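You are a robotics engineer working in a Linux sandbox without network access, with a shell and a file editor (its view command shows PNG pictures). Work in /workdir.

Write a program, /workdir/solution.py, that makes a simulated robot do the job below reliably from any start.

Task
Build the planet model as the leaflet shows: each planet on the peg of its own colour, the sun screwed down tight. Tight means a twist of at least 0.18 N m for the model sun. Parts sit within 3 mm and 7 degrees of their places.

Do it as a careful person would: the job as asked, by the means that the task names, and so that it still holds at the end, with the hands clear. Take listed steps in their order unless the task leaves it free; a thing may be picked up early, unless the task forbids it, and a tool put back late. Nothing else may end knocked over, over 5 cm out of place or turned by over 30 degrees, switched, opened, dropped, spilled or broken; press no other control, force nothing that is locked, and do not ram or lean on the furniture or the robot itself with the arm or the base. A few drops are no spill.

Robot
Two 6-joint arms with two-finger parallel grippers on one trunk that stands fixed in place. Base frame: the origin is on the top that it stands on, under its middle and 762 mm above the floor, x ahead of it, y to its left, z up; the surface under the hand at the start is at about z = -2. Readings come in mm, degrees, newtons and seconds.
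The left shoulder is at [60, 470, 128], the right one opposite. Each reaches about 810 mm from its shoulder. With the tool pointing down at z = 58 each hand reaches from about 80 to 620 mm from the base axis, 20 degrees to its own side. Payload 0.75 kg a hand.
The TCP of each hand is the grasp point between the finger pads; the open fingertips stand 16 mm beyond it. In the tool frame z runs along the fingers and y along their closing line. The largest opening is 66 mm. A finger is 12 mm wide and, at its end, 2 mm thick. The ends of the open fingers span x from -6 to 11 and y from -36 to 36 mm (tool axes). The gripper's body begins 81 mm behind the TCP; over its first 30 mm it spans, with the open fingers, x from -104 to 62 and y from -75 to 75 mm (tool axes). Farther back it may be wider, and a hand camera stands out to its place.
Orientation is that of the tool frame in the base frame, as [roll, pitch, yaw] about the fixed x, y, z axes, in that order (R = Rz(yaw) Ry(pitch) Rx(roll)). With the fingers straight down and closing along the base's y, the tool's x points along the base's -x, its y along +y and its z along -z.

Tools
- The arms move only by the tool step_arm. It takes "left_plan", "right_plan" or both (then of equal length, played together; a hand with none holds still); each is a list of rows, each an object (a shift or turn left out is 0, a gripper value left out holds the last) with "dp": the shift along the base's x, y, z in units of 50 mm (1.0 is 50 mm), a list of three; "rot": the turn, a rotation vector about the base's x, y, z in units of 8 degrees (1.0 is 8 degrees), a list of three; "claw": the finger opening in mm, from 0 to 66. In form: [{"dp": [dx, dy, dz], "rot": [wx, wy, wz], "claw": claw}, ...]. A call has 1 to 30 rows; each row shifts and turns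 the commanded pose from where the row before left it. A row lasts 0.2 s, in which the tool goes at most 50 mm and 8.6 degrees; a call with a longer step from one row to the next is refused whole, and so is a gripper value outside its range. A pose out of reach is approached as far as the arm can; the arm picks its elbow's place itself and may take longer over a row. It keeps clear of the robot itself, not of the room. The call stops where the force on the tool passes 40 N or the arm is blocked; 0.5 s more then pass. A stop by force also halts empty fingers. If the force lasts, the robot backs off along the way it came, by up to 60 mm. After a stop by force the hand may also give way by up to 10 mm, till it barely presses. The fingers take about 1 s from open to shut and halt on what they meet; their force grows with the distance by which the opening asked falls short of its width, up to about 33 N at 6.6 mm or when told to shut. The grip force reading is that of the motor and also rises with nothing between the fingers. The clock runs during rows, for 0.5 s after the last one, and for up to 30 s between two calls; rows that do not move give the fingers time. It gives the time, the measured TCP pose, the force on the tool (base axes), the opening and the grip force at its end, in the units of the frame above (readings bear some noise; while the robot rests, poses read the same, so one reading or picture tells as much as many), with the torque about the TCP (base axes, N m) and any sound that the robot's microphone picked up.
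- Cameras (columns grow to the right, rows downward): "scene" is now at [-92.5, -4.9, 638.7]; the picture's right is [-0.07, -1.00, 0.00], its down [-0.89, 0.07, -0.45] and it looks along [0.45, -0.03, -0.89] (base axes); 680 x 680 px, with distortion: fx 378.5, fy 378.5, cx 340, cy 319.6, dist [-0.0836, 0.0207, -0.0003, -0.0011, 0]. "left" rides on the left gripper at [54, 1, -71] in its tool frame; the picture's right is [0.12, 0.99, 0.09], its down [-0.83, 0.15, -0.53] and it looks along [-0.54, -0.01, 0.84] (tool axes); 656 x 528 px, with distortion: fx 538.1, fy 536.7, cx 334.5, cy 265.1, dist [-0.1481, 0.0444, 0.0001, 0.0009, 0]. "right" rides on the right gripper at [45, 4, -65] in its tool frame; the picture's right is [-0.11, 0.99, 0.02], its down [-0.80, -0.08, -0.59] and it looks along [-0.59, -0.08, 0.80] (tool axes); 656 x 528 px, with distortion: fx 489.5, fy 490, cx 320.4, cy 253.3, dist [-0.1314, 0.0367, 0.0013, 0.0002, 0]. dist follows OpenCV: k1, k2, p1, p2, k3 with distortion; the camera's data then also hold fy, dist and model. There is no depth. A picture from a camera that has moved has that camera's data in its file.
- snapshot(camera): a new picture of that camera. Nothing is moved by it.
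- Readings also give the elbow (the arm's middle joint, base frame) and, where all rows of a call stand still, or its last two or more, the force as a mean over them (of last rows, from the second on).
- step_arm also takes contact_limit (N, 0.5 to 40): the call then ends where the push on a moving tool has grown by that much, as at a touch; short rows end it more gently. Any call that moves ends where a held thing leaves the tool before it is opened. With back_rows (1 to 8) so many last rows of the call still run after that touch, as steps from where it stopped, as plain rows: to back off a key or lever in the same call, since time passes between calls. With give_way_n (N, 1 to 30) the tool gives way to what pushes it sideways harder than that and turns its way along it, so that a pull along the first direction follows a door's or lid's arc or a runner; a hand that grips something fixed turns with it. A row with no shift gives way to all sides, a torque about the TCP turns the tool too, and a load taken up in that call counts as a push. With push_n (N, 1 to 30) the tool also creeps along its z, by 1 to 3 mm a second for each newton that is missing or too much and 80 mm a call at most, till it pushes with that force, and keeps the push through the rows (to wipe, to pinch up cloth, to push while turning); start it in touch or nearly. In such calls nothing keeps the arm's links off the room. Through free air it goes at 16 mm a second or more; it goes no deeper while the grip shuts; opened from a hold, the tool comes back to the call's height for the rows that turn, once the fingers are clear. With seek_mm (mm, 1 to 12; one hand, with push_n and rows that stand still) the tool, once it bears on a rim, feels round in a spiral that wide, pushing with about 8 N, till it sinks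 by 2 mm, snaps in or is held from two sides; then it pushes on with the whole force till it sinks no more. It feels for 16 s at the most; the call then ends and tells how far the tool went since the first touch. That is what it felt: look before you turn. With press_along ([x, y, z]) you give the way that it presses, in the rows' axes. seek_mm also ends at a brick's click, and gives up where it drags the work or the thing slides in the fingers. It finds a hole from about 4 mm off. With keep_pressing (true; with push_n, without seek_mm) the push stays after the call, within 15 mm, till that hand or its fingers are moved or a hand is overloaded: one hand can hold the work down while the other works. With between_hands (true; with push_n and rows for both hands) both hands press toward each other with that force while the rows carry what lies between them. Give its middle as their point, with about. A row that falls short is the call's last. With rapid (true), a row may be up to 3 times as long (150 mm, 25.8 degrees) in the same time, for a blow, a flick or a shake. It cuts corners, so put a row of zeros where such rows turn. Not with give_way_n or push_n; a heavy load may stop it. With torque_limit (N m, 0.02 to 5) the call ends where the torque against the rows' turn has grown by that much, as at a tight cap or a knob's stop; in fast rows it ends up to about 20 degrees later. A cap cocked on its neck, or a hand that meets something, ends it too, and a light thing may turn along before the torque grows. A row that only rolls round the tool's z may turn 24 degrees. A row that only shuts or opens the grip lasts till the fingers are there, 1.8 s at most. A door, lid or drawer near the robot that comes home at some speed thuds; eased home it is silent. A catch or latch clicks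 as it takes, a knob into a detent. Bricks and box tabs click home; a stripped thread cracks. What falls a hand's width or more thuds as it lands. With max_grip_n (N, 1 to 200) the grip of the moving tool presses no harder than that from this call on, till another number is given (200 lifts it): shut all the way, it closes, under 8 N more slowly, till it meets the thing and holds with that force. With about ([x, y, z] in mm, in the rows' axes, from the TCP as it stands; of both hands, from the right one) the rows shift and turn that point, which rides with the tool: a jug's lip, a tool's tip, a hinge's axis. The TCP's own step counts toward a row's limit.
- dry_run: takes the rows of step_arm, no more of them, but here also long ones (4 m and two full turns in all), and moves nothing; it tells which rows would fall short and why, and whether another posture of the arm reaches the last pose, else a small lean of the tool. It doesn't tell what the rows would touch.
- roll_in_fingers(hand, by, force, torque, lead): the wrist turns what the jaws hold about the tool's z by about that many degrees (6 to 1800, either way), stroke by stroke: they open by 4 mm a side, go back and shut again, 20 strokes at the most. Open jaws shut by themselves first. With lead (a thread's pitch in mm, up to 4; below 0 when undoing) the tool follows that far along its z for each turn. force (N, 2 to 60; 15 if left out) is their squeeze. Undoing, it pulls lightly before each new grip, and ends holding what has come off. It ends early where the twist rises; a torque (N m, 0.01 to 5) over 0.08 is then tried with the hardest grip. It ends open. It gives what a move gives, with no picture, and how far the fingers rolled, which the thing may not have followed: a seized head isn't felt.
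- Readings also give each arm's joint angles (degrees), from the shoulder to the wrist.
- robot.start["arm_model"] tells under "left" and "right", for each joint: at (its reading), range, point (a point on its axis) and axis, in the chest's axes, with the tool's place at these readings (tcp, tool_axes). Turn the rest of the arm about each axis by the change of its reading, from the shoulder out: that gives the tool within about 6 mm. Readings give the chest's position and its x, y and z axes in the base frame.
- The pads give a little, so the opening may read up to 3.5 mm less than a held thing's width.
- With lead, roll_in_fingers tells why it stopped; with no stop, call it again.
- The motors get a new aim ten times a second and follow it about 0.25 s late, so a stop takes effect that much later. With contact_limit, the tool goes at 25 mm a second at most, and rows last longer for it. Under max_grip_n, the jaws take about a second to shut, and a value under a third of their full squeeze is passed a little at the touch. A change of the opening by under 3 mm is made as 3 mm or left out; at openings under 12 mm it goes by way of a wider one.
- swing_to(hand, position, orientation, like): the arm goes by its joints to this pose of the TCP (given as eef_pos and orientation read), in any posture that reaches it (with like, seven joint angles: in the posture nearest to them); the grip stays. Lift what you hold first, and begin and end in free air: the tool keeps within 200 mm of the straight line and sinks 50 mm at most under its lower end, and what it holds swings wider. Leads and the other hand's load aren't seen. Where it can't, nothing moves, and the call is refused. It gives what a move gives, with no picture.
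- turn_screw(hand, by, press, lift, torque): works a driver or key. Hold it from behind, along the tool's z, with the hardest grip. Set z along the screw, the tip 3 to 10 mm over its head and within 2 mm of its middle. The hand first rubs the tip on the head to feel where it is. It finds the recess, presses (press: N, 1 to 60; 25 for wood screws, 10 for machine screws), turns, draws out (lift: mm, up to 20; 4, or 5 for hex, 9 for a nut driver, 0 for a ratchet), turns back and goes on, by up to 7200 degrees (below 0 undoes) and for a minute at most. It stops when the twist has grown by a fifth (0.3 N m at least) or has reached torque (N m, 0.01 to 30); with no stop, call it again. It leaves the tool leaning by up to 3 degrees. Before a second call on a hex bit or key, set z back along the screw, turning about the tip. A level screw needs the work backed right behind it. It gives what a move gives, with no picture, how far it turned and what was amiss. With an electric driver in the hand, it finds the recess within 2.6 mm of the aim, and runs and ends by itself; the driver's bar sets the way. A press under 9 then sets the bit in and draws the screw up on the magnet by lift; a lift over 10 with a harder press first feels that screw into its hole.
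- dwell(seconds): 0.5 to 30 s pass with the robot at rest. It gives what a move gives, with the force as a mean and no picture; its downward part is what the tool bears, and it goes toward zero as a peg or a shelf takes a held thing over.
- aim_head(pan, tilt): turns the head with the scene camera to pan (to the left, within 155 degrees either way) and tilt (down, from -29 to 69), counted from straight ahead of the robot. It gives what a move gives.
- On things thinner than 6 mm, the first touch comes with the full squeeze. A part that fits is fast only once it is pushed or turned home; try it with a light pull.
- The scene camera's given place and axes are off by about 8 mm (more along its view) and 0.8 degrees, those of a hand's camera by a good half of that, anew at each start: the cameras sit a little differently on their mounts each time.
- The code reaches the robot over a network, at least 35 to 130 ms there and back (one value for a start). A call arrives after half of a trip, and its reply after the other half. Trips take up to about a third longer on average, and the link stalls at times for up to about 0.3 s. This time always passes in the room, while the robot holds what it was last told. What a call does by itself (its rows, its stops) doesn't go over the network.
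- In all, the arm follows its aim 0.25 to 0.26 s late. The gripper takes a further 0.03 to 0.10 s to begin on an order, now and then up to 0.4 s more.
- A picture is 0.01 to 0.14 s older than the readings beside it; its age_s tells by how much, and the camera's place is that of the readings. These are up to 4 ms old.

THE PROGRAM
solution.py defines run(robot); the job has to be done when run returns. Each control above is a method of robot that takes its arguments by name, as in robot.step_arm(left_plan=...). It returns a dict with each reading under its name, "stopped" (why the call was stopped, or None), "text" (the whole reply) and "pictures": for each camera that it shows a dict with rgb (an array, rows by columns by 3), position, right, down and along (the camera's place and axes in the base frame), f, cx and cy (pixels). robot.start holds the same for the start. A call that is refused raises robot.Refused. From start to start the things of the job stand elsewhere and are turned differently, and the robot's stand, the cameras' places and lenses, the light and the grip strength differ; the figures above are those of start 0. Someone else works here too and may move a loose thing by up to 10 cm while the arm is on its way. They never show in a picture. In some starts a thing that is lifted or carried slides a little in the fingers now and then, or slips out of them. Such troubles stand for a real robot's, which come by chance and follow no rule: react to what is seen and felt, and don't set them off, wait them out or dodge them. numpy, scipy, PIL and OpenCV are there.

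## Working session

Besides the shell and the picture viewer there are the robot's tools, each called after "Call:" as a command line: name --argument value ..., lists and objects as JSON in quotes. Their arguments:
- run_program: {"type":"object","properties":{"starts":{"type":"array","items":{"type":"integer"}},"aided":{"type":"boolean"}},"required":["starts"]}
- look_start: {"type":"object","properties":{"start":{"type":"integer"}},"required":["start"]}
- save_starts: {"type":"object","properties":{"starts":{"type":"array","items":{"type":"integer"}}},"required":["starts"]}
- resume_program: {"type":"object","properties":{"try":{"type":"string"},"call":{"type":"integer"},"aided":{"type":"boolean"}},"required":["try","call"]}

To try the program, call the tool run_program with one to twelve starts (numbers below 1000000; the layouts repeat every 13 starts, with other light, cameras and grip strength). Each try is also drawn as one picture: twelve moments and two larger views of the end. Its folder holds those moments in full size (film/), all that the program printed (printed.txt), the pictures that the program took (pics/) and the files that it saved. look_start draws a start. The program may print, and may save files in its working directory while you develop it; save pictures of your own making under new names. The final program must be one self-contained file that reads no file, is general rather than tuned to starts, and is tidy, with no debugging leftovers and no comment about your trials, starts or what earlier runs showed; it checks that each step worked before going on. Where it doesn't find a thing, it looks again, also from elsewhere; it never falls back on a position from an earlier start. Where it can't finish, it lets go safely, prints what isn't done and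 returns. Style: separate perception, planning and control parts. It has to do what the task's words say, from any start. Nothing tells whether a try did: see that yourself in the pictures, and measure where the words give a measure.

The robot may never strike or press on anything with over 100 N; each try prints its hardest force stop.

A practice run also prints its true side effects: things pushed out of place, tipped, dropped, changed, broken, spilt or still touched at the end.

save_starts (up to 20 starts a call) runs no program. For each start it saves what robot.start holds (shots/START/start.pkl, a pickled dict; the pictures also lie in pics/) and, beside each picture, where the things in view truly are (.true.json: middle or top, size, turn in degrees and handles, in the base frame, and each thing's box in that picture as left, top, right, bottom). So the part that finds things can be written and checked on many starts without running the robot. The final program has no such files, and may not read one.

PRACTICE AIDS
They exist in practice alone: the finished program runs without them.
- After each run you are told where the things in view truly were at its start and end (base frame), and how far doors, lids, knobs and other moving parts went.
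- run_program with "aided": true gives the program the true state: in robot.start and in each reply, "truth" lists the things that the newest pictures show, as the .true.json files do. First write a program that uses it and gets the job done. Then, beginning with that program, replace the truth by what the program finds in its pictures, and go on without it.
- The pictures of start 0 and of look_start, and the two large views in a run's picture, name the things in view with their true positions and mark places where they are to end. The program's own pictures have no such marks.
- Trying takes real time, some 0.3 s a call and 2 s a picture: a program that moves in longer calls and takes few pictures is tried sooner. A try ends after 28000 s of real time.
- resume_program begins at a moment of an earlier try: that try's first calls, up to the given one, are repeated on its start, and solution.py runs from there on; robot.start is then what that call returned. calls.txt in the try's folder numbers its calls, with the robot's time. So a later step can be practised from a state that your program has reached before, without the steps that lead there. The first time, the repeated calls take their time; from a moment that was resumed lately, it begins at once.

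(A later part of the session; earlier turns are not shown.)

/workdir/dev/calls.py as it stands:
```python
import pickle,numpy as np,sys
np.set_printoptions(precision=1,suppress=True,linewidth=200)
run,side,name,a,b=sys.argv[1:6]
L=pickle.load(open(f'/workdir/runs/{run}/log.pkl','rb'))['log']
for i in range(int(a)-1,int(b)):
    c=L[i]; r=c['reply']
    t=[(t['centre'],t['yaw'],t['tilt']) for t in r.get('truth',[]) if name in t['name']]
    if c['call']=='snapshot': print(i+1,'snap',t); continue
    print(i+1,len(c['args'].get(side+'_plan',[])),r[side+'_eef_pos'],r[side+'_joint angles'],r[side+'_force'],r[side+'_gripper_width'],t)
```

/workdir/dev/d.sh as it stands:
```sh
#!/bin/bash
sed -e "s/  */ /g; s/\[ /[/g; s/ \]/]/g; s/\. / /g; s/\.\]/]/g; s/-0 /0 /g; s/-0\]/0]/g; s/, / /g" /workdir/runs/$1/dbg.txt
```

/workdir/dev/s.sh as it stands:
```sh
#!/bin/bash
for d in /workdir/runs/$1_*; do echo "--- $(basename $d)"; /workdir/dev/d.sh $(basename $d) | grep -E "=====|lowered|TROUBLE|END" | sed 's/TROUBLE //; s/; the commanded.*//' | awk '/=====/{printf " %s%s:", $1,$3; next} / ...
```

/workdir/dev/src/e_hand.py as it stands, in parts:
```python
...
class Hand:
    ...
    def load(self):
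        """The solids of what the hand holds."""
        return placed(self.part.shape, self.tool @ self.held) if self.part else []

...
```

Call:
run_program --starts '[103,104,1019,1003,1004,1007]' --aided true

```text
start 103: the program ran to its end; ended at 1129 s after 641 calls; force stops 0; side effects: none; picture: runs/031_start103/film.png
truly, at the start (base frame, mm): star base middle [367.0, -35.0, 37.0], turned -110.0 degrees; white orbit arm middle [264.0, 198.0, 20.0], turned 78.0 degrees; orange orbit arm middle [315.0, 220.0, 20.0], turned -102.0 degrees; pink orbit arm middle [363.0, 236.0, 20.0], turned -98.0 degrees; purple orbit arm middle [414.0, 256.0, 20.0], turned 78.0 degrees; planet mercury middle [257.0, -278.0, 16.0], turned -66.0 degrees; planet venus middle [339.0, -247.0, 18.0], turned 102.0 degrees; planet earth middle [396.0, -341.0, 19.0], turned -78.0 degrees; planet mars middle [337.0, -393.0, 17.0], turned -14.0 degrees; planet jupiter middle [336.0, -344.0, 26.0], turned -153.0 degrees; planet saturn middle [251.0, -341.0, 22.0], turned -158.0 degrees; planet uranus middle [421.0, -245.0, 21.0], turned 43.0 degrees; planet neptune middle [263.0, -426.0, 21.0], turned 16.0 degrees; planet ring middle [421.0, 126.0, 15.0], turned 71.0 degrees; model sun middle [426.0, -390.0, 36.0], turned 79.0 degrees; parts tray middle [335.0, 212.0, 7.0], turned -89.0 degrees
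truly, at the end (base frame, mm): star base middle [234.0, -19.0, 37.0], turned -134.0 degrees; white orbit arm middle [231.0, -22.0, 29.0], turned -136.0 degrees; orange orbit arm middle [229.0, -13.0, 40.0], turned 134.0 degrees; pink orbit arm middle [234.0, -25.0, 52.0], turned -91.0 degrees; purple orbit arm middle [239.0, -19.0, 63.0], turned -1.0 degrees; planet mercury middle [196.0, -18.0, 78.0], turned -81.0 degrees; planet venus middle [282.0, -20.0, 80.0], turned 26.0 degrees; planet earth middle [235.0, 35.0, 69.0], turned -122.0 degrees; planet mars middle [233.0, -84.0, 68.0], turned 31.0 degrees; planet jupiter middle [284.0, -71.0, 65.0], turned -125.0 degrees; planet saturn middle [174.0, 44.0, 61.0], turned -84.0 degrees; planet uranus middle [299.0, 43.0, 49.0], turned 72.0 degrees; planet neptune middle [163.0, -87.0, 48.0], turned 30.0 degrees; planet ring middle [174.0, 44.0, 67.0], turned 25.0 degrees; model sun middle [234.0, -19.0, 97.0], turned 155.0 degrees; blunt pencil middle [321.0, 428.0, 2.0], turned 91.0 degrees
truly, parts that move: motif dial turns from 0 (shut) to 70 (open) degrees: 70 at the start, 70 to 70 on the way, 70 at the end; bead heat press switch slides from 0 (shut) to 14 (open) mm: 0 at the start, 0 to 0 on the way, 0 at the end
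Trying again: stopped in row 5 (left hand): the held thing left the tool; the commanded pose is now the measured one.
The sun is tight at 0.38 N m.
Trying again: the earth is not as it was.
The planet model is built.

start 104: the program ran to its end; ended at 1050 s after 594 calls; force stops 0; side effects: none; picture: runs/031_start104/film.png
truly, at the start (base frame, mm): star base middle [290.0, -23.0, 39.0], turned -55.0 degrees; white orbit arm middle [214.0, 232.0, 22.0], turned 89.0 degrees; orange orbit arm middle [263.0, 261.0, 22.0], turned -86.0 degrees; pink orbit arm middle [311.0, 263.0, 22.0], turned 89.0 degrees; purple orbit arm middle [381.0, 286.0, 22.0], turned 90.0 degrees; planet mercury middle [186.0, -267.0, 18.0], turned 18.0 degrees; planet venus middle [280.0, -408.0, 20.0], turned -91.0 degrees; planet earth middle [222.0, -387.0, 20.0], turned -110.0 degrees; planet mars middle [342.0, -284.0, 19.0], turned -68.0 degrees; planet jupiter middle [288.0, -314.0, 27.0], turned 134.0 degrees; planet saturn middle [189.0, -333.0, 24.0], turned 173.0 degrees; planet uranus middle [272.0, -227.0, 23.0], turned 22.0 degrees; planet neptune middle [339.0, -209.0, 22.0], turned 119.0 degrees; planet ring middle [377.0, 175.0, 16.0], turned -79.0 degrees; model sun middle [365.0, -386.0, 38.0], turned 50.0 degrees; parts tray middle [291.0, 253.0, 8.0], turned -86.0 degrees
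truly, at the end (base frame, mm): star base middle [253.0, -7.0, 39.0], turned -123.0 degrees; white orbit arm middle [250.0, -11.0, 31.0], turned -120.0 degrees; orange orbit arm middle [246.0, -3.0, 43.0], turned 145.0 degrees; pink orbit arm middle [254.0, -13.0, 55.0], turned -78.0 degrees; purple orbit arm middle [257.0, -6.0, 66.0], turned 12.0 degrees; planet mercury middle [214.0, -15.0, 82.0], turned -1.0 degrees; planet venus middle [301.0, 3.0, 84.0], turned -49.0 degrees; planet earth middle [241.0, 47.0, 72.0], turned -68.0 degrees; planet mars middle [266.0, -73.0, 71.0], turned -56.0 degrees; planet jupiter middle [315.0, -50.0, 68.0], turned 175.0 degrees; planet saturn middle [178.0, 45.0, 64.0], turned -69.0 degrees; planet uranus middle [298.0, 74.0, 51.0], turned -24.0 degrees; planet neptune middle [202.0, -96.0, 51.0], turned 104.0 degrees; planet ring middle [178.0, 44.0, 70.0], turned 141.0 degrees; model sun middle [253.0, -7.0, 102.0], turned 144.0 degrees; blunt pencil middle [276.0, 450.0, 2.0], turned 92.0 degrees
Trying again: the base is not where it was.
The sun is tight at 0.36 N m.
The planet model is built.

start 1019: the program ran to its end; ended at 1044 s after 609 calls; force stops 0; side effects: none; picture: runs/031_start1019/film.png
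truly, at the start (base frame, mm): star base middle [338.0, -100.0, 31.0], turned -127.0 degrees; white orbit arm middle [256.0, 170.0, 15.0], turned -96.0 degrees; orange orbit arm middle [307.0, 174.0, 15.0], turned -96.0 degrees; pink orbit arm middle [358.0, 180.0, 15.0], turned -96.0 degrees; purple orbit arm middle [408.0, 176.0, 15.0], turned -96.0 degrees; planet mercury middle [235.0, -473.0, 11.0], turned -86.0 degrees; planet venus middle [378.0, -391.0, 13.0], turned -86.0 degrees; planet earth middle [226.0, -326.0, 13.0], turned -86.0 degrees; planet mars middle [309.0, -469.0, 12.0], turned -86.0 degrees; planet jupiter middle [304.0, -395.0, 20.0], turned -86.0 degrees; planet saturn middle [231.0, -400.0, 17.0], turned -86.0 degrees; planet uranus middle [373.0, -317.0, 16.0], turned -86.0 degrees; planet neptune middle [300.0, -322.0, 15.0], turned -86.0 degrees; planet ring middle [397.0, 77.0, 10.0], turned -96.0 degrees; model sun middle [379.0, -461.0, 30.0], turned -86.0 degrees; wooden star middle [396.0, 530.0, -4.0], turned -37.0 degrees
truly, at the end (base frame, mm): star base middle [222.0, -39.0, 31.0], turned -129.0 degrees; white orbit arm middle [220.0, -43.0, 24.0], turned -129.0 degrees; orange orbit arm middle [217.0, -35.0, 35.0], turned 140.0 degrees; pink orbit arm middle [223.0, -45.0, 46.0], turned -86.0 degrees; purple orbit arm middle [227.0, -39.0, 58.0], turned 6.0 degrees; planet mercury middle [185.0, -43.0, 72.0], turned 25.0 degrees; planet venus middle [269.0, -35.0, 74.0], turned -21.0 degrees; planet earth middle [219.0, 13.0, 63.0], turned -173.0 degrees; planet mars middle [227.0, -103.0, 62.0], turned -7.0 degrees; planet jupiter middle [277.0, -85.0, 59.0], turned -36.0 degrees; planet saturn middle [156.0, 15.0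, 56.0], turned 68.0 degrees; planet uranus middle [278.0, 30.0, 43.0], turned -52.0 degrees; planet neptune middle [161.0, -116.0, 43.0], turned -52.0 degrees; planet ring middle [156.0, 15.0, 61.0], turned -128.0 degrees; model sun middle [222.0, -39.0, 91.0], turned -38.0 degrees; parts tray middle [304.0, -395.0, -1.0], turned -87.0 degrees
truly, parts that move: motif dial turns from 0 (shut) to 70 (open) degrees: 0 at the start, 0 to 0 on the way, 0 at the end; bead heat press switch slides from 0 (shut) to 14 (open) mm: 0 at the start, 0 to 0 on the way, 0 at the end
The sun is tight at 0.30 N m.
The planet model is built.

start 1003: the program ran to its end; ended at 1028 s after 567 calls; force stops 0; side effects: none; picture: runs/031_start1003/film.png
truly, at the start (base frame, mm): star base middle [292.0, -87.0, 33.0], turned -71.0 degrees; white orbit arm middle [232.0, 183.0, 18.0], turned 84.0 degrees; orange orbit arm middle [293.0, 179.0, 18.0], turned 101.0 degrees; pink orbit arm middle [333.0, 193.0, 18.0], turned 105.0 degrees; purple orbit arm middle [396.0, 193.0, 18.0], turned 124.0 degrees; planet mercury middle [250.0, -290.0, 12.0], turned -122.0 degrees; planet venus middle [366.0, -375.0, 14.0], turned -177.0 degrees; planet earth middle [328.0, -267.0, 14.0], turned 7.0 degrees; planet mars middle [326.0, -421.0, 13.0], turned 93.0 degrees; planet jupiter middle [299.0, -366.0, 22.0], turned 32.0 degrees; planet saturn middle [226.0, -353.0, 18.0], turned 123.0 degrees; planet uranus middle [398.0, -258.0, 17.0], turned -37.0 degrees; planet neptune middle [259.0, -440.0, 16.0], turned -91.0 degrees; planet ring middle [370.0, 93.0, 12.0], turned -73.0 degrees; model sun middle [382.0, -444.0, 32.0], turned 88.0 degrees; wooden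 star middle [364.0, 533.0, -4.0], turned 145.0 degrees
truly, at the end (base frame, mm): star base middle [230.0, -30.0, 33.0], turned -125.0 degrees; white orbit arm middle [227.0, -34.0, 25.0], turned -128.0 degrees; orange orbit arm middle [224.0, -26.0, 36.0], turned 143.0 degrees; pink orbit arm middle [231.0, -36.0, 48.0], turned -82.0 degrees; purple orbit arm middle [235.0, -30.0, 59.0], turned 7.0 degrees; planet mercury middle [192.0, -35.0, 74.0], turned -130.0 degrees; planet venus middle [278.0, -24.0, 76.0], turned -110.0 degrees; planet earth middle [223.0, 23.0, 65.0], turned -31.0 degrees; planet mars middle [239.0, -95.0, 64.0], turned 146.0 degrees; planet jupiter middle [288.0, -74.0, 61.0], turned 85.0 degrees; planet saturn middle [159.0, 23.0, 57.0], turned -140.0 degrees; planet uranus middle [285.0, 41.0, 45.0], turned -120.0 degrees; planet neptune middle [169.0, -109.0, 44.0], turned -25.0 degrees; planet ring middle [159.0, 22.0, 63.0], turned -82.0 degrees; model sun middle [230.0, -30.0, 94.0], turned 50.0 degrees; blunt pencil middle [323.0, 402.0, -3.0], turned 89.0 degrees
truly, parts that move: motif dial turns from 0 (shut) to 70 (open) degrees: 0 at the start, 0 to 0 on the way, 0 at the end; bead heat press switch slides from 0 (shut) to 14 (open) mm: 0 at the start, 0 to 0 on the way, 0 at the end
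The sun is tight at 0.38 N m.
Trying again: the model is not where it was.
The planet model is built.

start 1004: the program ran to its end; ended at 1326 s after 728 calls; force stops 0; side effects: none; picture: runs/031_start1004/film.png
truly, at the start (base frame, mm): star base middle [355.0, -3.0, 39.0], turned -80.0 degrees; white orbit arm middle [210.0, 218.0, 23.0], turned 89.0 degrees; orange orbit arm middle [261.0, 219.0, 23.0], turned -77.0 degrees; pink orbit arm middle [311.0, 263.0, 23.0], turned 101.0 degrees; purple orbit arm middle [384.0, 239.0, 23.0], turned -96.0 degrees; planet mercury middle [283.0, -261.0, 18.0], turned -111.0 degrees; planet venus middle [284.0, -419.0, 20.0], turned -66.0 degrees; planet earth middle [381.0, -389.0, 20.0], turned 149.0 degrees; planet mars middle [445.0, -308.0, 19.0], turned 92.0 degrees; planet jupiter middle [355.0, -341.0, 28.0], turned -167.0 degrees; planet saturn middle [303.0, -319.0, 24.0], turned -179.0 degrees; planet uranus middle [435.0, -270.0, 23.0], turned -7.0 degrees; planet neptune middle [386.0, -255.0, 22.0], turned -52.0 degrees; planet ring middle [376.0, 146.0, 17.0], turned 85.0 degrees; model sun middle [474.0, -380.0, 38.0], turned 64.0 degrees; parts tray middle [375.0, -327.0, 5.0], turned -87.0 degrees
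truly, at the end (base frame, mm): star base middle [157.0, -44.0, 39.0], turned -134.0 degrees; white orbit arm middle [154.0, -47.0, 31.0], turned -137.0 degrees; orange orbit arm middle [152.0, -38.0, 42.0], turned 133.0 degrees; pink orbit arm middle [157.0, -50.0, 54.0], turned -91.0 degrees; purple orbit arm middle [162.0, -44.0, 65.0], turned -1.0 degrees; planet mercury middle [119.0, -43.0, 80.0], turned -97.0 degrees; planet venus middle [206.0, -45.0, 82.0], turned 112.0 degrees; planet earth middle [158.0, 10.0, 71.0], turned 103.0 degrees; planet mars middle [157.0, -109.0, 70.0], turned 76.0 degrees; planet jupiter middle [207.0, -97.0, 67.0], turned -124.0 degrees; planet saturn middle [98.0, 21.0, 64.0], turned -122.0 degrees; planet uranus middle [223.0, 18.0, 51.0], turned 6.0 degrees; planet neptune middle [85.0, -113.0, 50.0], turned 7.0 degrees; planet ring middle [98.0, 21.0, 69.0], turned -157.0 degrees; model sun middle [157.0, -44.0, 100.0], turned 99.0 degrees; blunt pencil middle [243.0, 457.0, 3.0], turned 99.0 degrees
truly, parts that move: motif dial turns from 0 (shut) to 70 (open) degrees: 0 at the start, 0 to 0 on the way, 0 at the end; bead heat press switch slides from 0 (shut) to 14 (open) mm: 0 at the start, 0 to 0 on the way, 0 at the end
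Trying again: the sun does not go on.
The sun is tight at 0.34 N m.
The planet model is built.

start 1007: the program ran to its end; ended at 1034 s after 602 calls; force stops 0; side effects: none; picture: runs/031_start1007/film.png
truly, at the start (base frame, mm): star base middle [365.0, -123.0, 37.0], turned -114.0 degrees; white orbit arm middle [275.0, 165.0, 20.0], turned -92.0 degrees; orange orbit arm middle [316.0, 171.0, 20.0], turned 89.0 degrees; pink orbit arm middle [383.0, 177.0, 20.0], turned -91.0 degrees; purple orbit arm middle [429.0, 183.0, 20.0], turned 87.0 degrees; planet mercury middle [251.0, -300.0, 16.0], turned 119.0 degrees; planet venus middle [318.0, -486.0, 18.0], turned -58.0 degrees; planet earth middle [408.0, -338.0, 18.0], turned 87.0 degrees; planet mars middle [406.0, -409.0, 17.0], turned 119.0 degrees; planet jupiter middle [326.0, -405.0, 26.0], turned -96.0 degrees; planet saturn middle [392.0, -463.0, 22.0], turned 60.0 degrees; planet uranus middle [359.0, -311.0, 21.0], turned 73.0 degrees; planet neptune middle [273.0, -444.0, 20.0], turned 88.0 degrees; planet ring middle [427.0, 72.0, 15.0], turned 108.0 degrees; model sun middle [247.0, -381.0, 36.0], turned 154.0 degrees; wooden star middle [375.0, 517.0, -1.0], turned 145.0 degrees
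truly, at the end (base frame, mm): star base middle [239.0, -73.0, 37.0], turned -132.0 degrees; white orbit arm middle [235.0, -76.0, 29.0], turned -136.0 degrees; orange orbit arm middle [233.0, -67.0, 41.0], turned 135.0 degrees; pink orbit arm middle [239.0, -79.0, 53.0], turned -90.0 degrees; purple orbit arm middle [244.0, -73.0, 64.0], turned 1.0 degrees; planet mercury middle [200.0, -73.0, 80.0], turned 108.0 degrees; planet venus middle [288.0, -73.0, 82.0], turned 34.0 degrees; planet earth middle [239.0, -18.0, 70.0], turned 103.0 degrees; planet mars middle [239.0, -140.0, 69.0], turned 117.0 degrees; planet jupiter middle [292.0, -126.0, 66.0], turned -51.0 degrees; planet saturn middle [175.0, -9.0, 62.0], turned 141.0 degrees; planet uranus middle [306.0, -9.0, 49.0], turned 101.0 degrees; planet neptune middle [164.0, -144.0, 49.0], turned 147.0 degrees; planet ring middle [174.0, -9.0, 68.0], turned 94.0 degrees; model sun middle [239.0, -73.0, 100.0], turned -3.0 degrees; blunt pencil middle [338.0, 392.0, 1.0], turned 89.0 degrees
truly, parts that move: motif dial turns from 0 (shut) to 70 (open) degrees: 0 at the start, 0 to 0 on the way, 0 at the end; bead heat press switch slides from 0 (shut) to 14 (open) mm: 0 at the start, 0 to 0 on the way, 0 at the end
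The sun is tight at 0.38 N m.
The planet model is built.
```

```bash
cd /workdir; dev/s.sh 031; grep -E "site|found model" runs/031_start1004/dbg.txt | cut -c1-150; cat dev/r.sh
```

```text
--- 031_start1003
 [64]white:L [103]orange:L [136]pink:L [170]purple:L [203]sun:L [291]mercury:L [317]venus:L [344]earth:L [371]mars:L [398]jupiter:LL [435]saturn:LL [472]uranus: {[484] the model is not where it was}L [507]neptune:L [532]ring:L {[567] END 1027.8 real 1855 cpu 134}
--- 031_start1004
 [74]white:L [111]orange:L [146]pink:L [183]purple:L [238]sun:LLLLLLLLLL {[341] the sun does not go on}L [422]mercury:LL [495]venus:L [526]earth:L [557]mars:L [583]jupiter:L [609]saturn:L [634]uranus:L [662]neptune:L [690]ring:L {[728] END 1326.4 real 2354 cpu 183}
--- 031_start1007
 [60]white:L [96]orange:L [132]pink:L [167]purple:LL [217]sun:L [324]mercury:L [350]venus:L [376]earth:L [403]mars:L [432]jupiter:L [460]saturn:L [492]uranus:LL [529]neptune:LL [567]ring:L {[602] END 1034.2 real 1940 cpu 145}
--- 031_start1019
 [70]white:L [108]orange:L [141]pink:L [174]purple:L [226]sun:LL [316]mercury:L [353]venus:L [379]earth:L [405]mars:L [434]jupiter:L [461]saturn:LL [500]uranus:L [526]neptune:LLLL [574]ring:L {[609] END 1043.9 real 1789 cpu 166}
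--- 031_start103
 [60]white: {[69] stopped in row 5 (left hand): the held thing left the tool}L [112]orange:L [150]pink:L [185]purple:L [214]sun:LL [313]mercury:L [342]venus:L [369]earth: {[373] the earth is not as it was}L [434]mars:LL [469]jupiter:L [497]saturn:L [525]uranus:L [553]neptune:LLLL [605]ring:L {[641] END 1128.7 real 1916 cpu 179}
--- 031_start104
 {[21] the base is not where it was} [66]white:L [97]orange:L [134]pink:L [166]purple:L [194]sun:L [288]mercury:LL [325]venus:L [354]earth:L [383]mars:L [410]jupiter:LL [447]saturn:L [476]uranus:LL [514]neptune:LLL [558]ring:L {[594] END 1049.5 real 1850 cpu 136}
[19] site [230.   -5.    0.8] yaw -135.0 tilt [0. 0.] 0.76
[33] found model [226.   -8.7   0.3] yaw -136.9 tilt [-0.   0.1] <base [224, -10, 39] y-135 t0>
[39] found model [225.9  -8.7   0.3] yaw -136.9 tilt [-0.   0.1] <base [224, -10, 39] y-135 t0>
[67] found model [158.4 -44.1  -0.2] yaw -138.2 tilt [0.1 0.1] <base [156, -45, 39] y-136 t0>
[346] found model [158.  -44.2   1.3] yaw -137.8 tilt [-0.1 -0.1] <base [156, -45, 39] y-136 t0>
[422] found model [160.1 -42.6   0.6] yaw -136.7 tilt [-0.1  0.1] <base [158, -44, 39] y-135 t0>
[723] found model [159.6 -42.6   1.1] yaw -136.0 tilt [-0.1  0.1] <base [157, -44, 39] y-134 t0>
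#!/bin/bash
# r.sh RUN a b [grep-v pattern]
/workdir/dev/d.sh $1 | awk -v a=$2 -v b=$3 '{n=substr($1,2,length($1)-2)+0} n>=a && n<=b' | grep -v -E "${4:-XXXX}" | cut -c1-200
```

```bash
cd /workdir && dev/r.sh 031_start1004 39 74 "fit model|   model|spot" | cut -c1-220; dev/r.sh 031_start1004 238 375 "fit model|   model|lower |bring|tray" | cut -c1-150; python - <<'E'
import pickle
L=pickle.load(open('/workdir/runs/031_start1004/log.pkl','rb'))['log']
last=None
for i,c in enumerate(L[:75]):
    t=[(t['centre'],t['yaw']) for t in c['reply'].get('truth',[]) if 'base' in t['name']]
    if t and t!=last: print(i+1,t); last=t
E
```

```text
[39] model [225.9 -8.7 0.3] yaw -136.9 tilt [0 0.1] 16
[39] found model [225.9 -8.7 0.3] yaw -136.9 tilt [0 0.1] <base [224 -10 39] y-135 t0>
[62] calib left [0.63 0.55 0.74 0.73 0.55 0.34 0.58 0.53] [157 -44.9 -1.5] yaw -138.1 tilt [0 0] 0.96 [0.01 -0.02 -0.12 -0.48 -0.13 -1.71 -0.01 0.06 -0.01 -0.06]
[67] model [158.4 -44.1 -0.2] yaw -138.2 tilt [0.1 0.1] 15
[67] found model [158.4 -44.1 -0.2] yaw -138.2 tilt [0.1 0.1] <base [156 -45 39] y-136 t0>
[70]
[70] 
[72]
[74] 
[74] tray left [286 222 0.8] yaw 6.0 tilt [0 0] 254.0 was [287 219 0.8] yaw 6.0 tilt [0 0]
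[74] ===== white t 143.0 real 214 cpu 27
[74] plan left 3.6 0.0 h179p-1 h-48p0
[238] model [157.8 -43.8 0.7] yaw -138.4 tilt [-0.1 0] 5
[238] fit on seat purple [0 -0.3 -0.1 -1 -0.3 0.4] 0.76 218
[238] RESULT purple [0.1 -0.3 -0.1] yaw 0.4 tilt [-0.3 1] <purple [161 -46 66] y-3 t0> <base [156 -45 39] y-136 t0>
[238] ===== sun t 408.2 real 686 cpu 43
[238] plan right 4.6 0.0 h-0p22 h72p22
[241] fit loose sun [-0.8 0.2 1.9 0.2 -0.3 0] 0.98 125
[243] fit loose sun [0.2 0.1 0.9 0.1 0 0] 0.99 131
[247] gripped 44.4 46.15
[249] fit held sun [0 0.1 -0.7 -1.2 0.6 0.8] 0.96 114 1
[249] deliver 1.3 0.0 h71p22
[251] fit held sun [0 0 0 -0.1 0.1 0] 0.84 114 1
[251] model [158.5 -43.7 -0.5] yaw -138.3 tilt [0.3 -0.1] None
[253] fit held sun [0 0 0 0 -0.1 0] 0.89 114 1
[253] model [158.8 -42.9 -0.3] yaw -138.3 tilt [0.4 0] None
[255] hover [-0.1 -0.03 15.58] aim [0 0 0]
[258] lowered [-1.97 -1.26 12.21] of 14.9 True
[261] fit held sun [0 0 0 -1.1 0.4 -0.1] 0.84 113 1
[261] model [158.7 -42.9 -0.6] yaw -138.4 tilt [0.4 -0.1] None
[266] hover [0.51 -0.19 13.8] aim [0.25 0 0]
[269] lowered [-3.39 -2.57 12.45] of 14.9 True
[272] fit held sun [0 0 0.1 -0.3 0.1 0] 0.88 112 1
[272] model [158.7 -42.7 -0.8] yaw -138.4 tilt [0.5 0.1] None
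[277] hover [-0.99 0.3 14.04] aim [-0.5 0.25 0]
[279] lowered [-4.12 -2.58 12.57] of 14.9 True
[282] fit held sun [0 0.1 0.1 -2.4 0.9 -0.2] 0.9 108 1
[282] model [158.7 -42.9 -0.9] yaw -138.4 tilt [0.6 0.4] None
[285] hover [0.1 0.21 15.65] aim [0.25 0.5 0]
[288] lowered [-3.97 -2.52 12.44] of 14.9 True
[291] fit held sun [0 0.1 0.1 -1.7 0.7 -0.1] 0.84 104 1
[291] model [159 -42.4 -1] yaw -138.2 tilt [0.8 0.1] None
[295] hover [-0.36 -1.24 15.63] aim [-0.25 -1 0]
[297] lowered [-3.17 -2.69 12.64] of 14.9 True
[300] fit held sun [0 0.1 0.1 -0.3 0.5 -0.3] 0.78 101 2
[300] model [158.9 -42.7 -0.9] yaw -138.3 tilt [0.7 0.4] None
[302] hover [-0.03 1.28 15] aim [0.25 1 0]
[304] lowered [-3.63 -0.77 12.74] of 14.9 True
[307] fit held sun [0 0 0.2 -0.1 0.2 -0.1] 0.73 102 2
[307] model [159.3 -41.4 -1.5] yaw -138.0 tilt [0.9 0.1] None
[309] hover [0.92 0.28 15.54] aim [1 0 0]
[311] lowered [-2.21 -1.88 13.09] of 14.9 True
[314] fit held sun [0 0 0.1 0.2 0.2 -0.2] 0.8 102 2
[314] model [159.2 -41 -2.1] yaw -137.8 tilt [1 0] None
[319] hover [-0.91 0.14 14.88] aim [-0.75 -0.5 0]
[320] lowered [-3.95 -1.23 13.36] of 14.9 True
[323] fit held sun [0 0 0.2 -0.7 0.3 0] 0.86 104 1
[323] model [159.3 -40.9 -1.9] yaw -137.6 tilt [1 -0.1] None
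[326] hover [0.59 -0.57 14.35] aim [0.75 -1 0]
[330] lowered [-0.74 -2.12 10.08] of 14.9 True
[333] fit held sun [0 -0.1 0.1 -0.2 0.1 0] 0.87 104 1
[333] model [159.1 -41.2 -1.6] yaw -137.8 tilt [0.8 -0.1] None
[336] hover [-0.93 -0.76 14.96] aim [-1 -0.75 0]
[340] lowered [-2 -2.82 9.44] of 14.9 True
[341] TROUBLE the sun does not go on
[346] model [158 -44.2 1.3] yaw -137.8 tilt [-0.1 -0.1] 6
[346] found model [158 -44.2 1.3] yaw -137.8 tilt [-0.1 -0.1] <base [156 -45 39] y-136 t0>
[346] deliver 5.7 0.0 h102p30
[349] fit held sun [0.1 -0.4 0.4 -1.6 -1.6 0.8] 0.83 99 2
[349] model [158.4 -44.3 0.7] yaw -138.1 tilt [0.1 0.2] None
[351] fit held sun [0 -0.1 0 -0.2 -0.2 0.1] 0.81 99 1
[351] model [158.4 -44.1 0.1] yaw -138.4 tilt [-0.1 0.2] None
[353] hover [-0.22 0.2 13.61] aim [0 0 0]
[357] lowered [-0.05 0.68 6.59] of 14.9 True
[358] fit held sun [0 -0.1 0 -0.2 -0.1 0] 0.87 98 1
[358] checked [0.06 0.96 6.57] 1.14
[363] model [158.4 -43.8 0.2] yaw -138.4 tilt [-0.1 0.2] None
[363] fit on seat sun [0 0.2 6.2 0 0 0] 0.93 74
[363] RESULT sun [-0.1 -0.1 6.2] yaw 0.0 tilt [0 0] <sun [156 -45 106] y167 t0> <base [156 -45 39] y-136 t0>
[365] fit ball [0.1 -0.2 -0.4 0 0 0] 0.96 100 [0.1 -0.01 5.87] <sun [156 -45 106] y167 t0> <base [156 -45 39] y-136 t0>
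[369] gripped 42.0 46.15
[369] before -158.7 0.02 [0.4 -3.3 3.4] [158.4 -43.6 113] yaw -63.4 tilt [-0.1 -1]
[370] after 159.23 0.04 [-0.4 -7.2 8.6] [159.9 -42.8 112.1] yaw -119.5 tilt [-0.1 -0.7]
[371] opened 159.24 0.03 [-0.3 -0.7 -0.4] [159.5 -43.1 112.1] yaw -124.5 tilt [-0.2 -0.8]
[373] fit ball [0.9 0.5 -0.8 0 0 0] 0.98 100 [1.05 0.48 5.11] <sun [157 -45 105] y-151 t0> <base [157 -45 39] y-136 t0>
1 [([355.0, -3.0, 39.0], -80.0)]
27 [([353.0, -5.0, 49.0], -80.0)]
28 [([223.0, -10.0, 46.0], -135.0)]
29 [([224.0, -10.0, 39.0], -135.0)]
47 [([156.0, -45.0, 39.0], -136.0)]
```

```bash
cd /workdir && python dev/calls.py 031_start1004 right sun 253 260; python dev/calls.py 031_start1004 right sun 283 289; python dev/calls.py 031_start1004 right sun 336 340; python dev/calls.py 031_start1004 right sun 352 357; grep -E "^\[(25[4-8]|28[3-8])\]" runs/031_start1004/dbg.txt | cut -c1-150
```

```text
253 snap [([157.0, -44.0, 121.0], 135.0, 1)]
254 4 [162.7, -45.6, 126.9] [77.6, 5.3, 0.0, 105.6, -3.4, 48.8, 9.4] [-1.5, -2.9, -1.2] 44.4 [([157.0, -44.0, 116.0], 135.0, 0)]
255 4 [162.8, -45.2, 126.4] [77.6, 5.4, 0.0, 105.6, -3.4, 48.6, 9.4] [-1.0, -2.5, 0.1] 44.4 [([157.0, -44.0, 115.0], 135.0, 0)]
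256 5 [163.1, -44.2, 123.3] [77.5, 5.5, 0.0, 106.4, -3.4, 47.2, 9.4] [0.7, -0.8, 1.6] 44.4 [([157.0, -43.0, 112.0], 135.0, 1)]
257 4 [163.1, -44.0, 123.2] [77.5, 5.5, 0.0, 106.4, -3.4, 47.2, 9.4] [-0.3, -1.9, 5.5] 44.4 [([157.0, -43.0, 112.0], 135.0, 1)]
258 4 [163.2, -43.5, 123.0] [77.5, 5.6, 0.0, 106.2, -3.4, 47.2, 9.4] [-1.0, -2.8, 5.2] 44.4 [([158.0, -42.0, 112.0], 135.0, 0)]
259 7 [163.4, -43.5, 129.0] [77.6, 5.6, 0.0, 104.7, -3.4, 49.7, 9.4] [-0.6, -2.3, -1.9] 44.4 [([158.0, -43.0, 118.0], 135.0, 1)]
260 5 [162.1, -45.3, 130.3] [77.7, 5.3, 0.0, 104.9, -3.4, 49.8, 10.0] [-0.3, 0.5, 0.4] 44.4 [([156.0, -44.0, 119.0], 134.0, 1)]
283 5 [163.7, -43.6, 125.7] [77.3, 5.3, 0.0, 106.1, -3.0, 47.4, 8.8] [-1.3, -2.1, -1.5] 44.4 [([158.0, -43.0, 115.0], 135.0, 3)]
284 4 [163.7, -43.5, 125.8] [77.3, 5.3, 0.0, 106.1, -3.0, 47.4, 8.8] [0.3, -2.3, 0.1] 44.4 [([158.0, -43.0, 115.0], 135.0, 3)]
285 4 [164.0, -42.9, 125.6] [77.3, 5.4, 0.0, 106.1, -3.0, 47.2, 8.8] [-1.0, -1.6, -0.6] 44.4 [([158.0, -42.0, 114.0], 135.0, 3)]
286 4 [164.3, -41.5, 122.6] [77.3, 5.9, 0.0, 106.0, -3.0, 46.9, 8.8] [-0.4, -3.3, 2.4] 44.4 [([159.0, -41.0, 112.0], 135.0, 3)]
287 5 [164.8, -39.9, 122.6] [77.3, 5.9, 0.0, 106.1, -3.0, 46.2, 8.9] [0.3, 1.6, 4.0] 44.4 [([159.0, -39.0, 111.0], 135.0, 3)]
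288 4 [165.0, -39.0, 122.3] [77.3, 5.8, 0.0, 106.4, -3.0, 45.4, 8.9] [0.1, 2.4, 7.8] 44.4 [([159.0, -38.0, 111.0], 135.0, 4)]
289 8 [164.5, -40.9, 129.7] [77.3, 5.8, 0.0, 104.5, -3.0, 49.0, 8.8] [0.3, -1.9, -1.3] 44.4 [([159.0, -41.0, 119.0], 135.0, 6)]
336 4 [163.8, -43.6, 123.4] [78.1, 2.4, 0.0, 112.4, -6.3, 37.1, 12.2] [0.1, -0.3, 0.4] 44.1 [([158.0, -43.0, 113.0], 135.0, 5)]
337 4 [162.9, -42.7, 120.9] [78.2, 2.8, 0.0, 112.4, -6.3, 36.9, 12.3] [-0.8, -1.7, 1.0] 44.1 [([158.0, -42.0, 111.0], 135.0, 5)]
338 5 [162.5, -43.5, 118.0] [78.2, 2.8, 0.0, 113.1, -6.3, 36.0, 12.2] [-0.2, 2.6, 1.0] 44.1 [([157.0, -43.0, 108.0], 135.0, 5)]
339 5 [162.5, -43.4, 117.9] [78.2, 2.9, 0.0, 113.1, -6.3, 36.1, 12.2] [-0.8, -3.8, 2.4] 44.1 [([157.0, -43.0, 107.0], 135.0, 5)]
340 5 [162.8, -42.0, 117.9] [78.2, 2.8, 0.0, 113.4, -6.5, 34.9, 12.2] [-0.5, -0.4, 5.2] 44.1 [([157.0, -41.0, 108.0], 135.0, 7)]
352 4 [157.1, -46.2, 126.9] [69.5, 3.3, 0.0, 111.1, 25.0, 43.3, -47.3] [0.8, 0.5, 0.5] 44.1 [([156.0, -44.0, 117.0], 166.0, 1)]
353 4 [156.7, -46.1, 123.0] [69.5, 3.8, 0.0, 111.1, 25.0, 43.4, -47.7] [-0.9, -2.6, -0.5] 44.1 [([156.0, -45.0, 113.0], 167.0, 1)]
354 4 [156.4, -45.2, 119.5] [69.5, 4.5, 0.0, 111.0, 25.3, 43.4, -48.1] [-1.1, -2.7, -1.0] 44.1 [([156.0, -44.0, 109.0], 167.0, 1)]
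355 5 [156.6, -45.9, 117.5] [69.4, 4.5, 0.0, 111.4, 25.6, 42.9, -48.4] [1.1, 2.0, 1.1] 44.1 [([156.0, -45.0, 108.0], 167.0, 2)]
356 5 [156.7, -45.9, 116.4] [69.4, 4.6, 0.0, 111.4, 25.6, 42.9, -48.6] [-0.6, -5.0, -0.4] 44.1 [([156.0, -44.0, 106.0], 167.0, 0)]
357 5 [157.0, -46.4, 116.1] [69.3, 4.6, 0.0, 111.5, 25.9, 42.9, -48.9] [0.0, -5.0, 7.1] 44.1 [([156.0, -45.0, 106.0], 167.0, 0)]
[254]    bring [0.06 0.39 1.28]
[255]    bring [-0.06 -0.08 -0.67]
[255] hover [-0.1  -0.03 15.58] aim [0. 0. 0.]
[256]    lower -0.6 press 0.0 1.43
[257]    lower -0.7 press 1.9 4.45
[258]    lower -0.8 press 3.6 5.69
[258] lowered [-1.97 -1.26 12.21] of 14.9 True
[283]    bring [0.4  0.49 1.61]
[284]    bring [ 0.4   0.39 -0.98]
[285]    bring [ 0.07 -0.32 -0.74]
[285] hover [ 0.1   0.21 15.65] aim [0.25 0.5  0.  ]
[286]    lower -0.5 press 0.0 1.55
[287]    lower -0.4 press 1.9 4.64
[288]    lower -0.7 press 3.6 7.58
[288] lowered [-3.97 -2.52 12.44] of 14.9 True
```

```bash
cd /workdir && for r in runs/031_* runs/022_* runs/021_*; do echo -n "$(basename $r): "; grep -E "tighten" $r/dbg.txt | sed 's/\[ */[/g' | awk '{gsub(/\]/,"",$7); printf "%s/%d ", $4, $7}'; echo; done; grep -E "before|after|tighten|opened" runs/031_start104/dbg.txt | tail -16 | cut -c1-120
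```

```text
031_start1003: 0.12/9 0.17/9 0.22/8 0.26/10 0.3/9 0.33/7 0.38/9 
031_start1004: 0.19/11 0.18/7 0.3/11 0.29/7 0.34/11 
031_start1007: 0.18/10 0.16/7 0.22/6 0.25/10 0.3/7 0.35/8 0.38/10 
031_start1019: 0.25/4 0.35/12 0.3/4 
031_start103: 0.14/9 0.24/9 0.25/7 0.31/9 0.33/9 0.38/11 
031_start104: 0.2/12 0.25/4 0.31/8 0.32/8 0.36/9 
022_start61: 0.12/0 0.16/12 0.18/11 0.23/2 0.24/9 0.26/10 0.32/6 0.36/9 
022_start68: 0.16/8 0.2/9 0.24/9 0.27/7 0.35/10 0.33/8 
022_start70: 0.13/9 0.23/7 0.23/11 0.28/8 0.34/8 0.38/3 
022_start75: 0.19/0 0.16/13 0.22/9 0.28/6 0.32/12 0.33/9 
022_start76: 0.07/11 0.12/1 0.32/12 0.32/5 0.36/9 
021_start52: 0.19/4 0.27/9 0.3/11 0.35/10 
021_start57: 0.18/11 0.28/9 0.28/10 0.28/11 0.35/7 
021_start59: 0.14/9 0.27/7 0.32/6 0.36/9 
021_start62: 0.03/11 0.19/4 0.22/13 0.25/4 0.31/12 0.36/6 
021_start63: 0.13/3 0.25/13 0.28/5 0.32/7 0.35/10 
021_start64: 0.2/12 0.28/7 0.34/6 0.35/12 
[257] after 159.1 0.05 [1.2, -5.9, 6.1] [239.   -6.8 112.2] yaw -77.7 tilt [ 0.1 -0.7]
[258] opened 159.51 -0.01 [-1.3, -2.0, -0.2] [231.5  -2.1 106.4] yaw -93.2 tilt [-0.  -0.6]
[263] before -158.78 0.04 [-0.8, -5.6, 0.0] [237.2  -7.3 114.8] yaw -132.0 tilt [-1.  -1.1]
[264] after 159.63 -0.03 [-0.2, -9.7, 9.1] [241.5  -7.3 113.1] yaw -150.9 tilt [-0.3 -0.6]
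[265] opened 160.21 -0.0 [-0.3, -0.2, 1.1] [231.7  -2.2 108.7] yaw -145.0 tilt [-0.4 -0.7]
[270] before -158.39 -0.0 [1.7, -3.3, 2.5] [238.5  -7.4 111.1] yaw -127.9 tilt [-1.  -1.2]
[271] after 159.61 0.03 [-0.6, -9.8, 0.0] [241.2 -10.3 111.6] yaw -132.4 tilt [-0.7 -1.7]
[272] opened 159.89 0.01 [-0.4, -3.5, -0.1] [229.3  -4.8 109.7] yaw -149.0 tilt [-0.9 -1.6]
[277] before -158.07 -0.04 [1.0, -6.1, -0.5] [240.1  -7.5 113. ] yaw -6.5 tilt [ 0.3 -0.9]
[278] after 112.94 -0.18 [-1.5, -1.9, -0.1] [241.9  -7.6 111.1] yaw -33.7 tilt [ 0.6 -0.4]
[279] tighten 113.01 0.2 [-0.8, -2.8, 12.3] [241.9  -7.6 110.9] yaw 15.9 tilt [ 0.7 -0.2]
[280] tighten 115.81 0.25 [0.4, -1.2, 4.9] [241.9  -7.6 110.9] yaw 18.7 tilt [ 0.7 -0.2]
[281] tighten 118.32 0.31 [-0.9, -4.1, 8.7] [242.   -7.6 110.9] yaw 19.5 tilt [ 0.7 -0.2]
[282] tighten 121.2 0.32 [-0.4, -3.7, 8.0] [241.9  -7.5 110.8] yaw 29.1 tilt [ 0.8 -0.1]
[283] tighten 123.94 0.36 [-0.5, -4.8, 9.6] [241.9  -7.5 110.8] yaw 32.6 tilt [ 0.8 -0.1]
[284] opened 126.62 0.02 [0.4, 1.1, 1.0] [243.4  -5.8 108.1] yaw 80.3 tilt [1.2 0.3]
```

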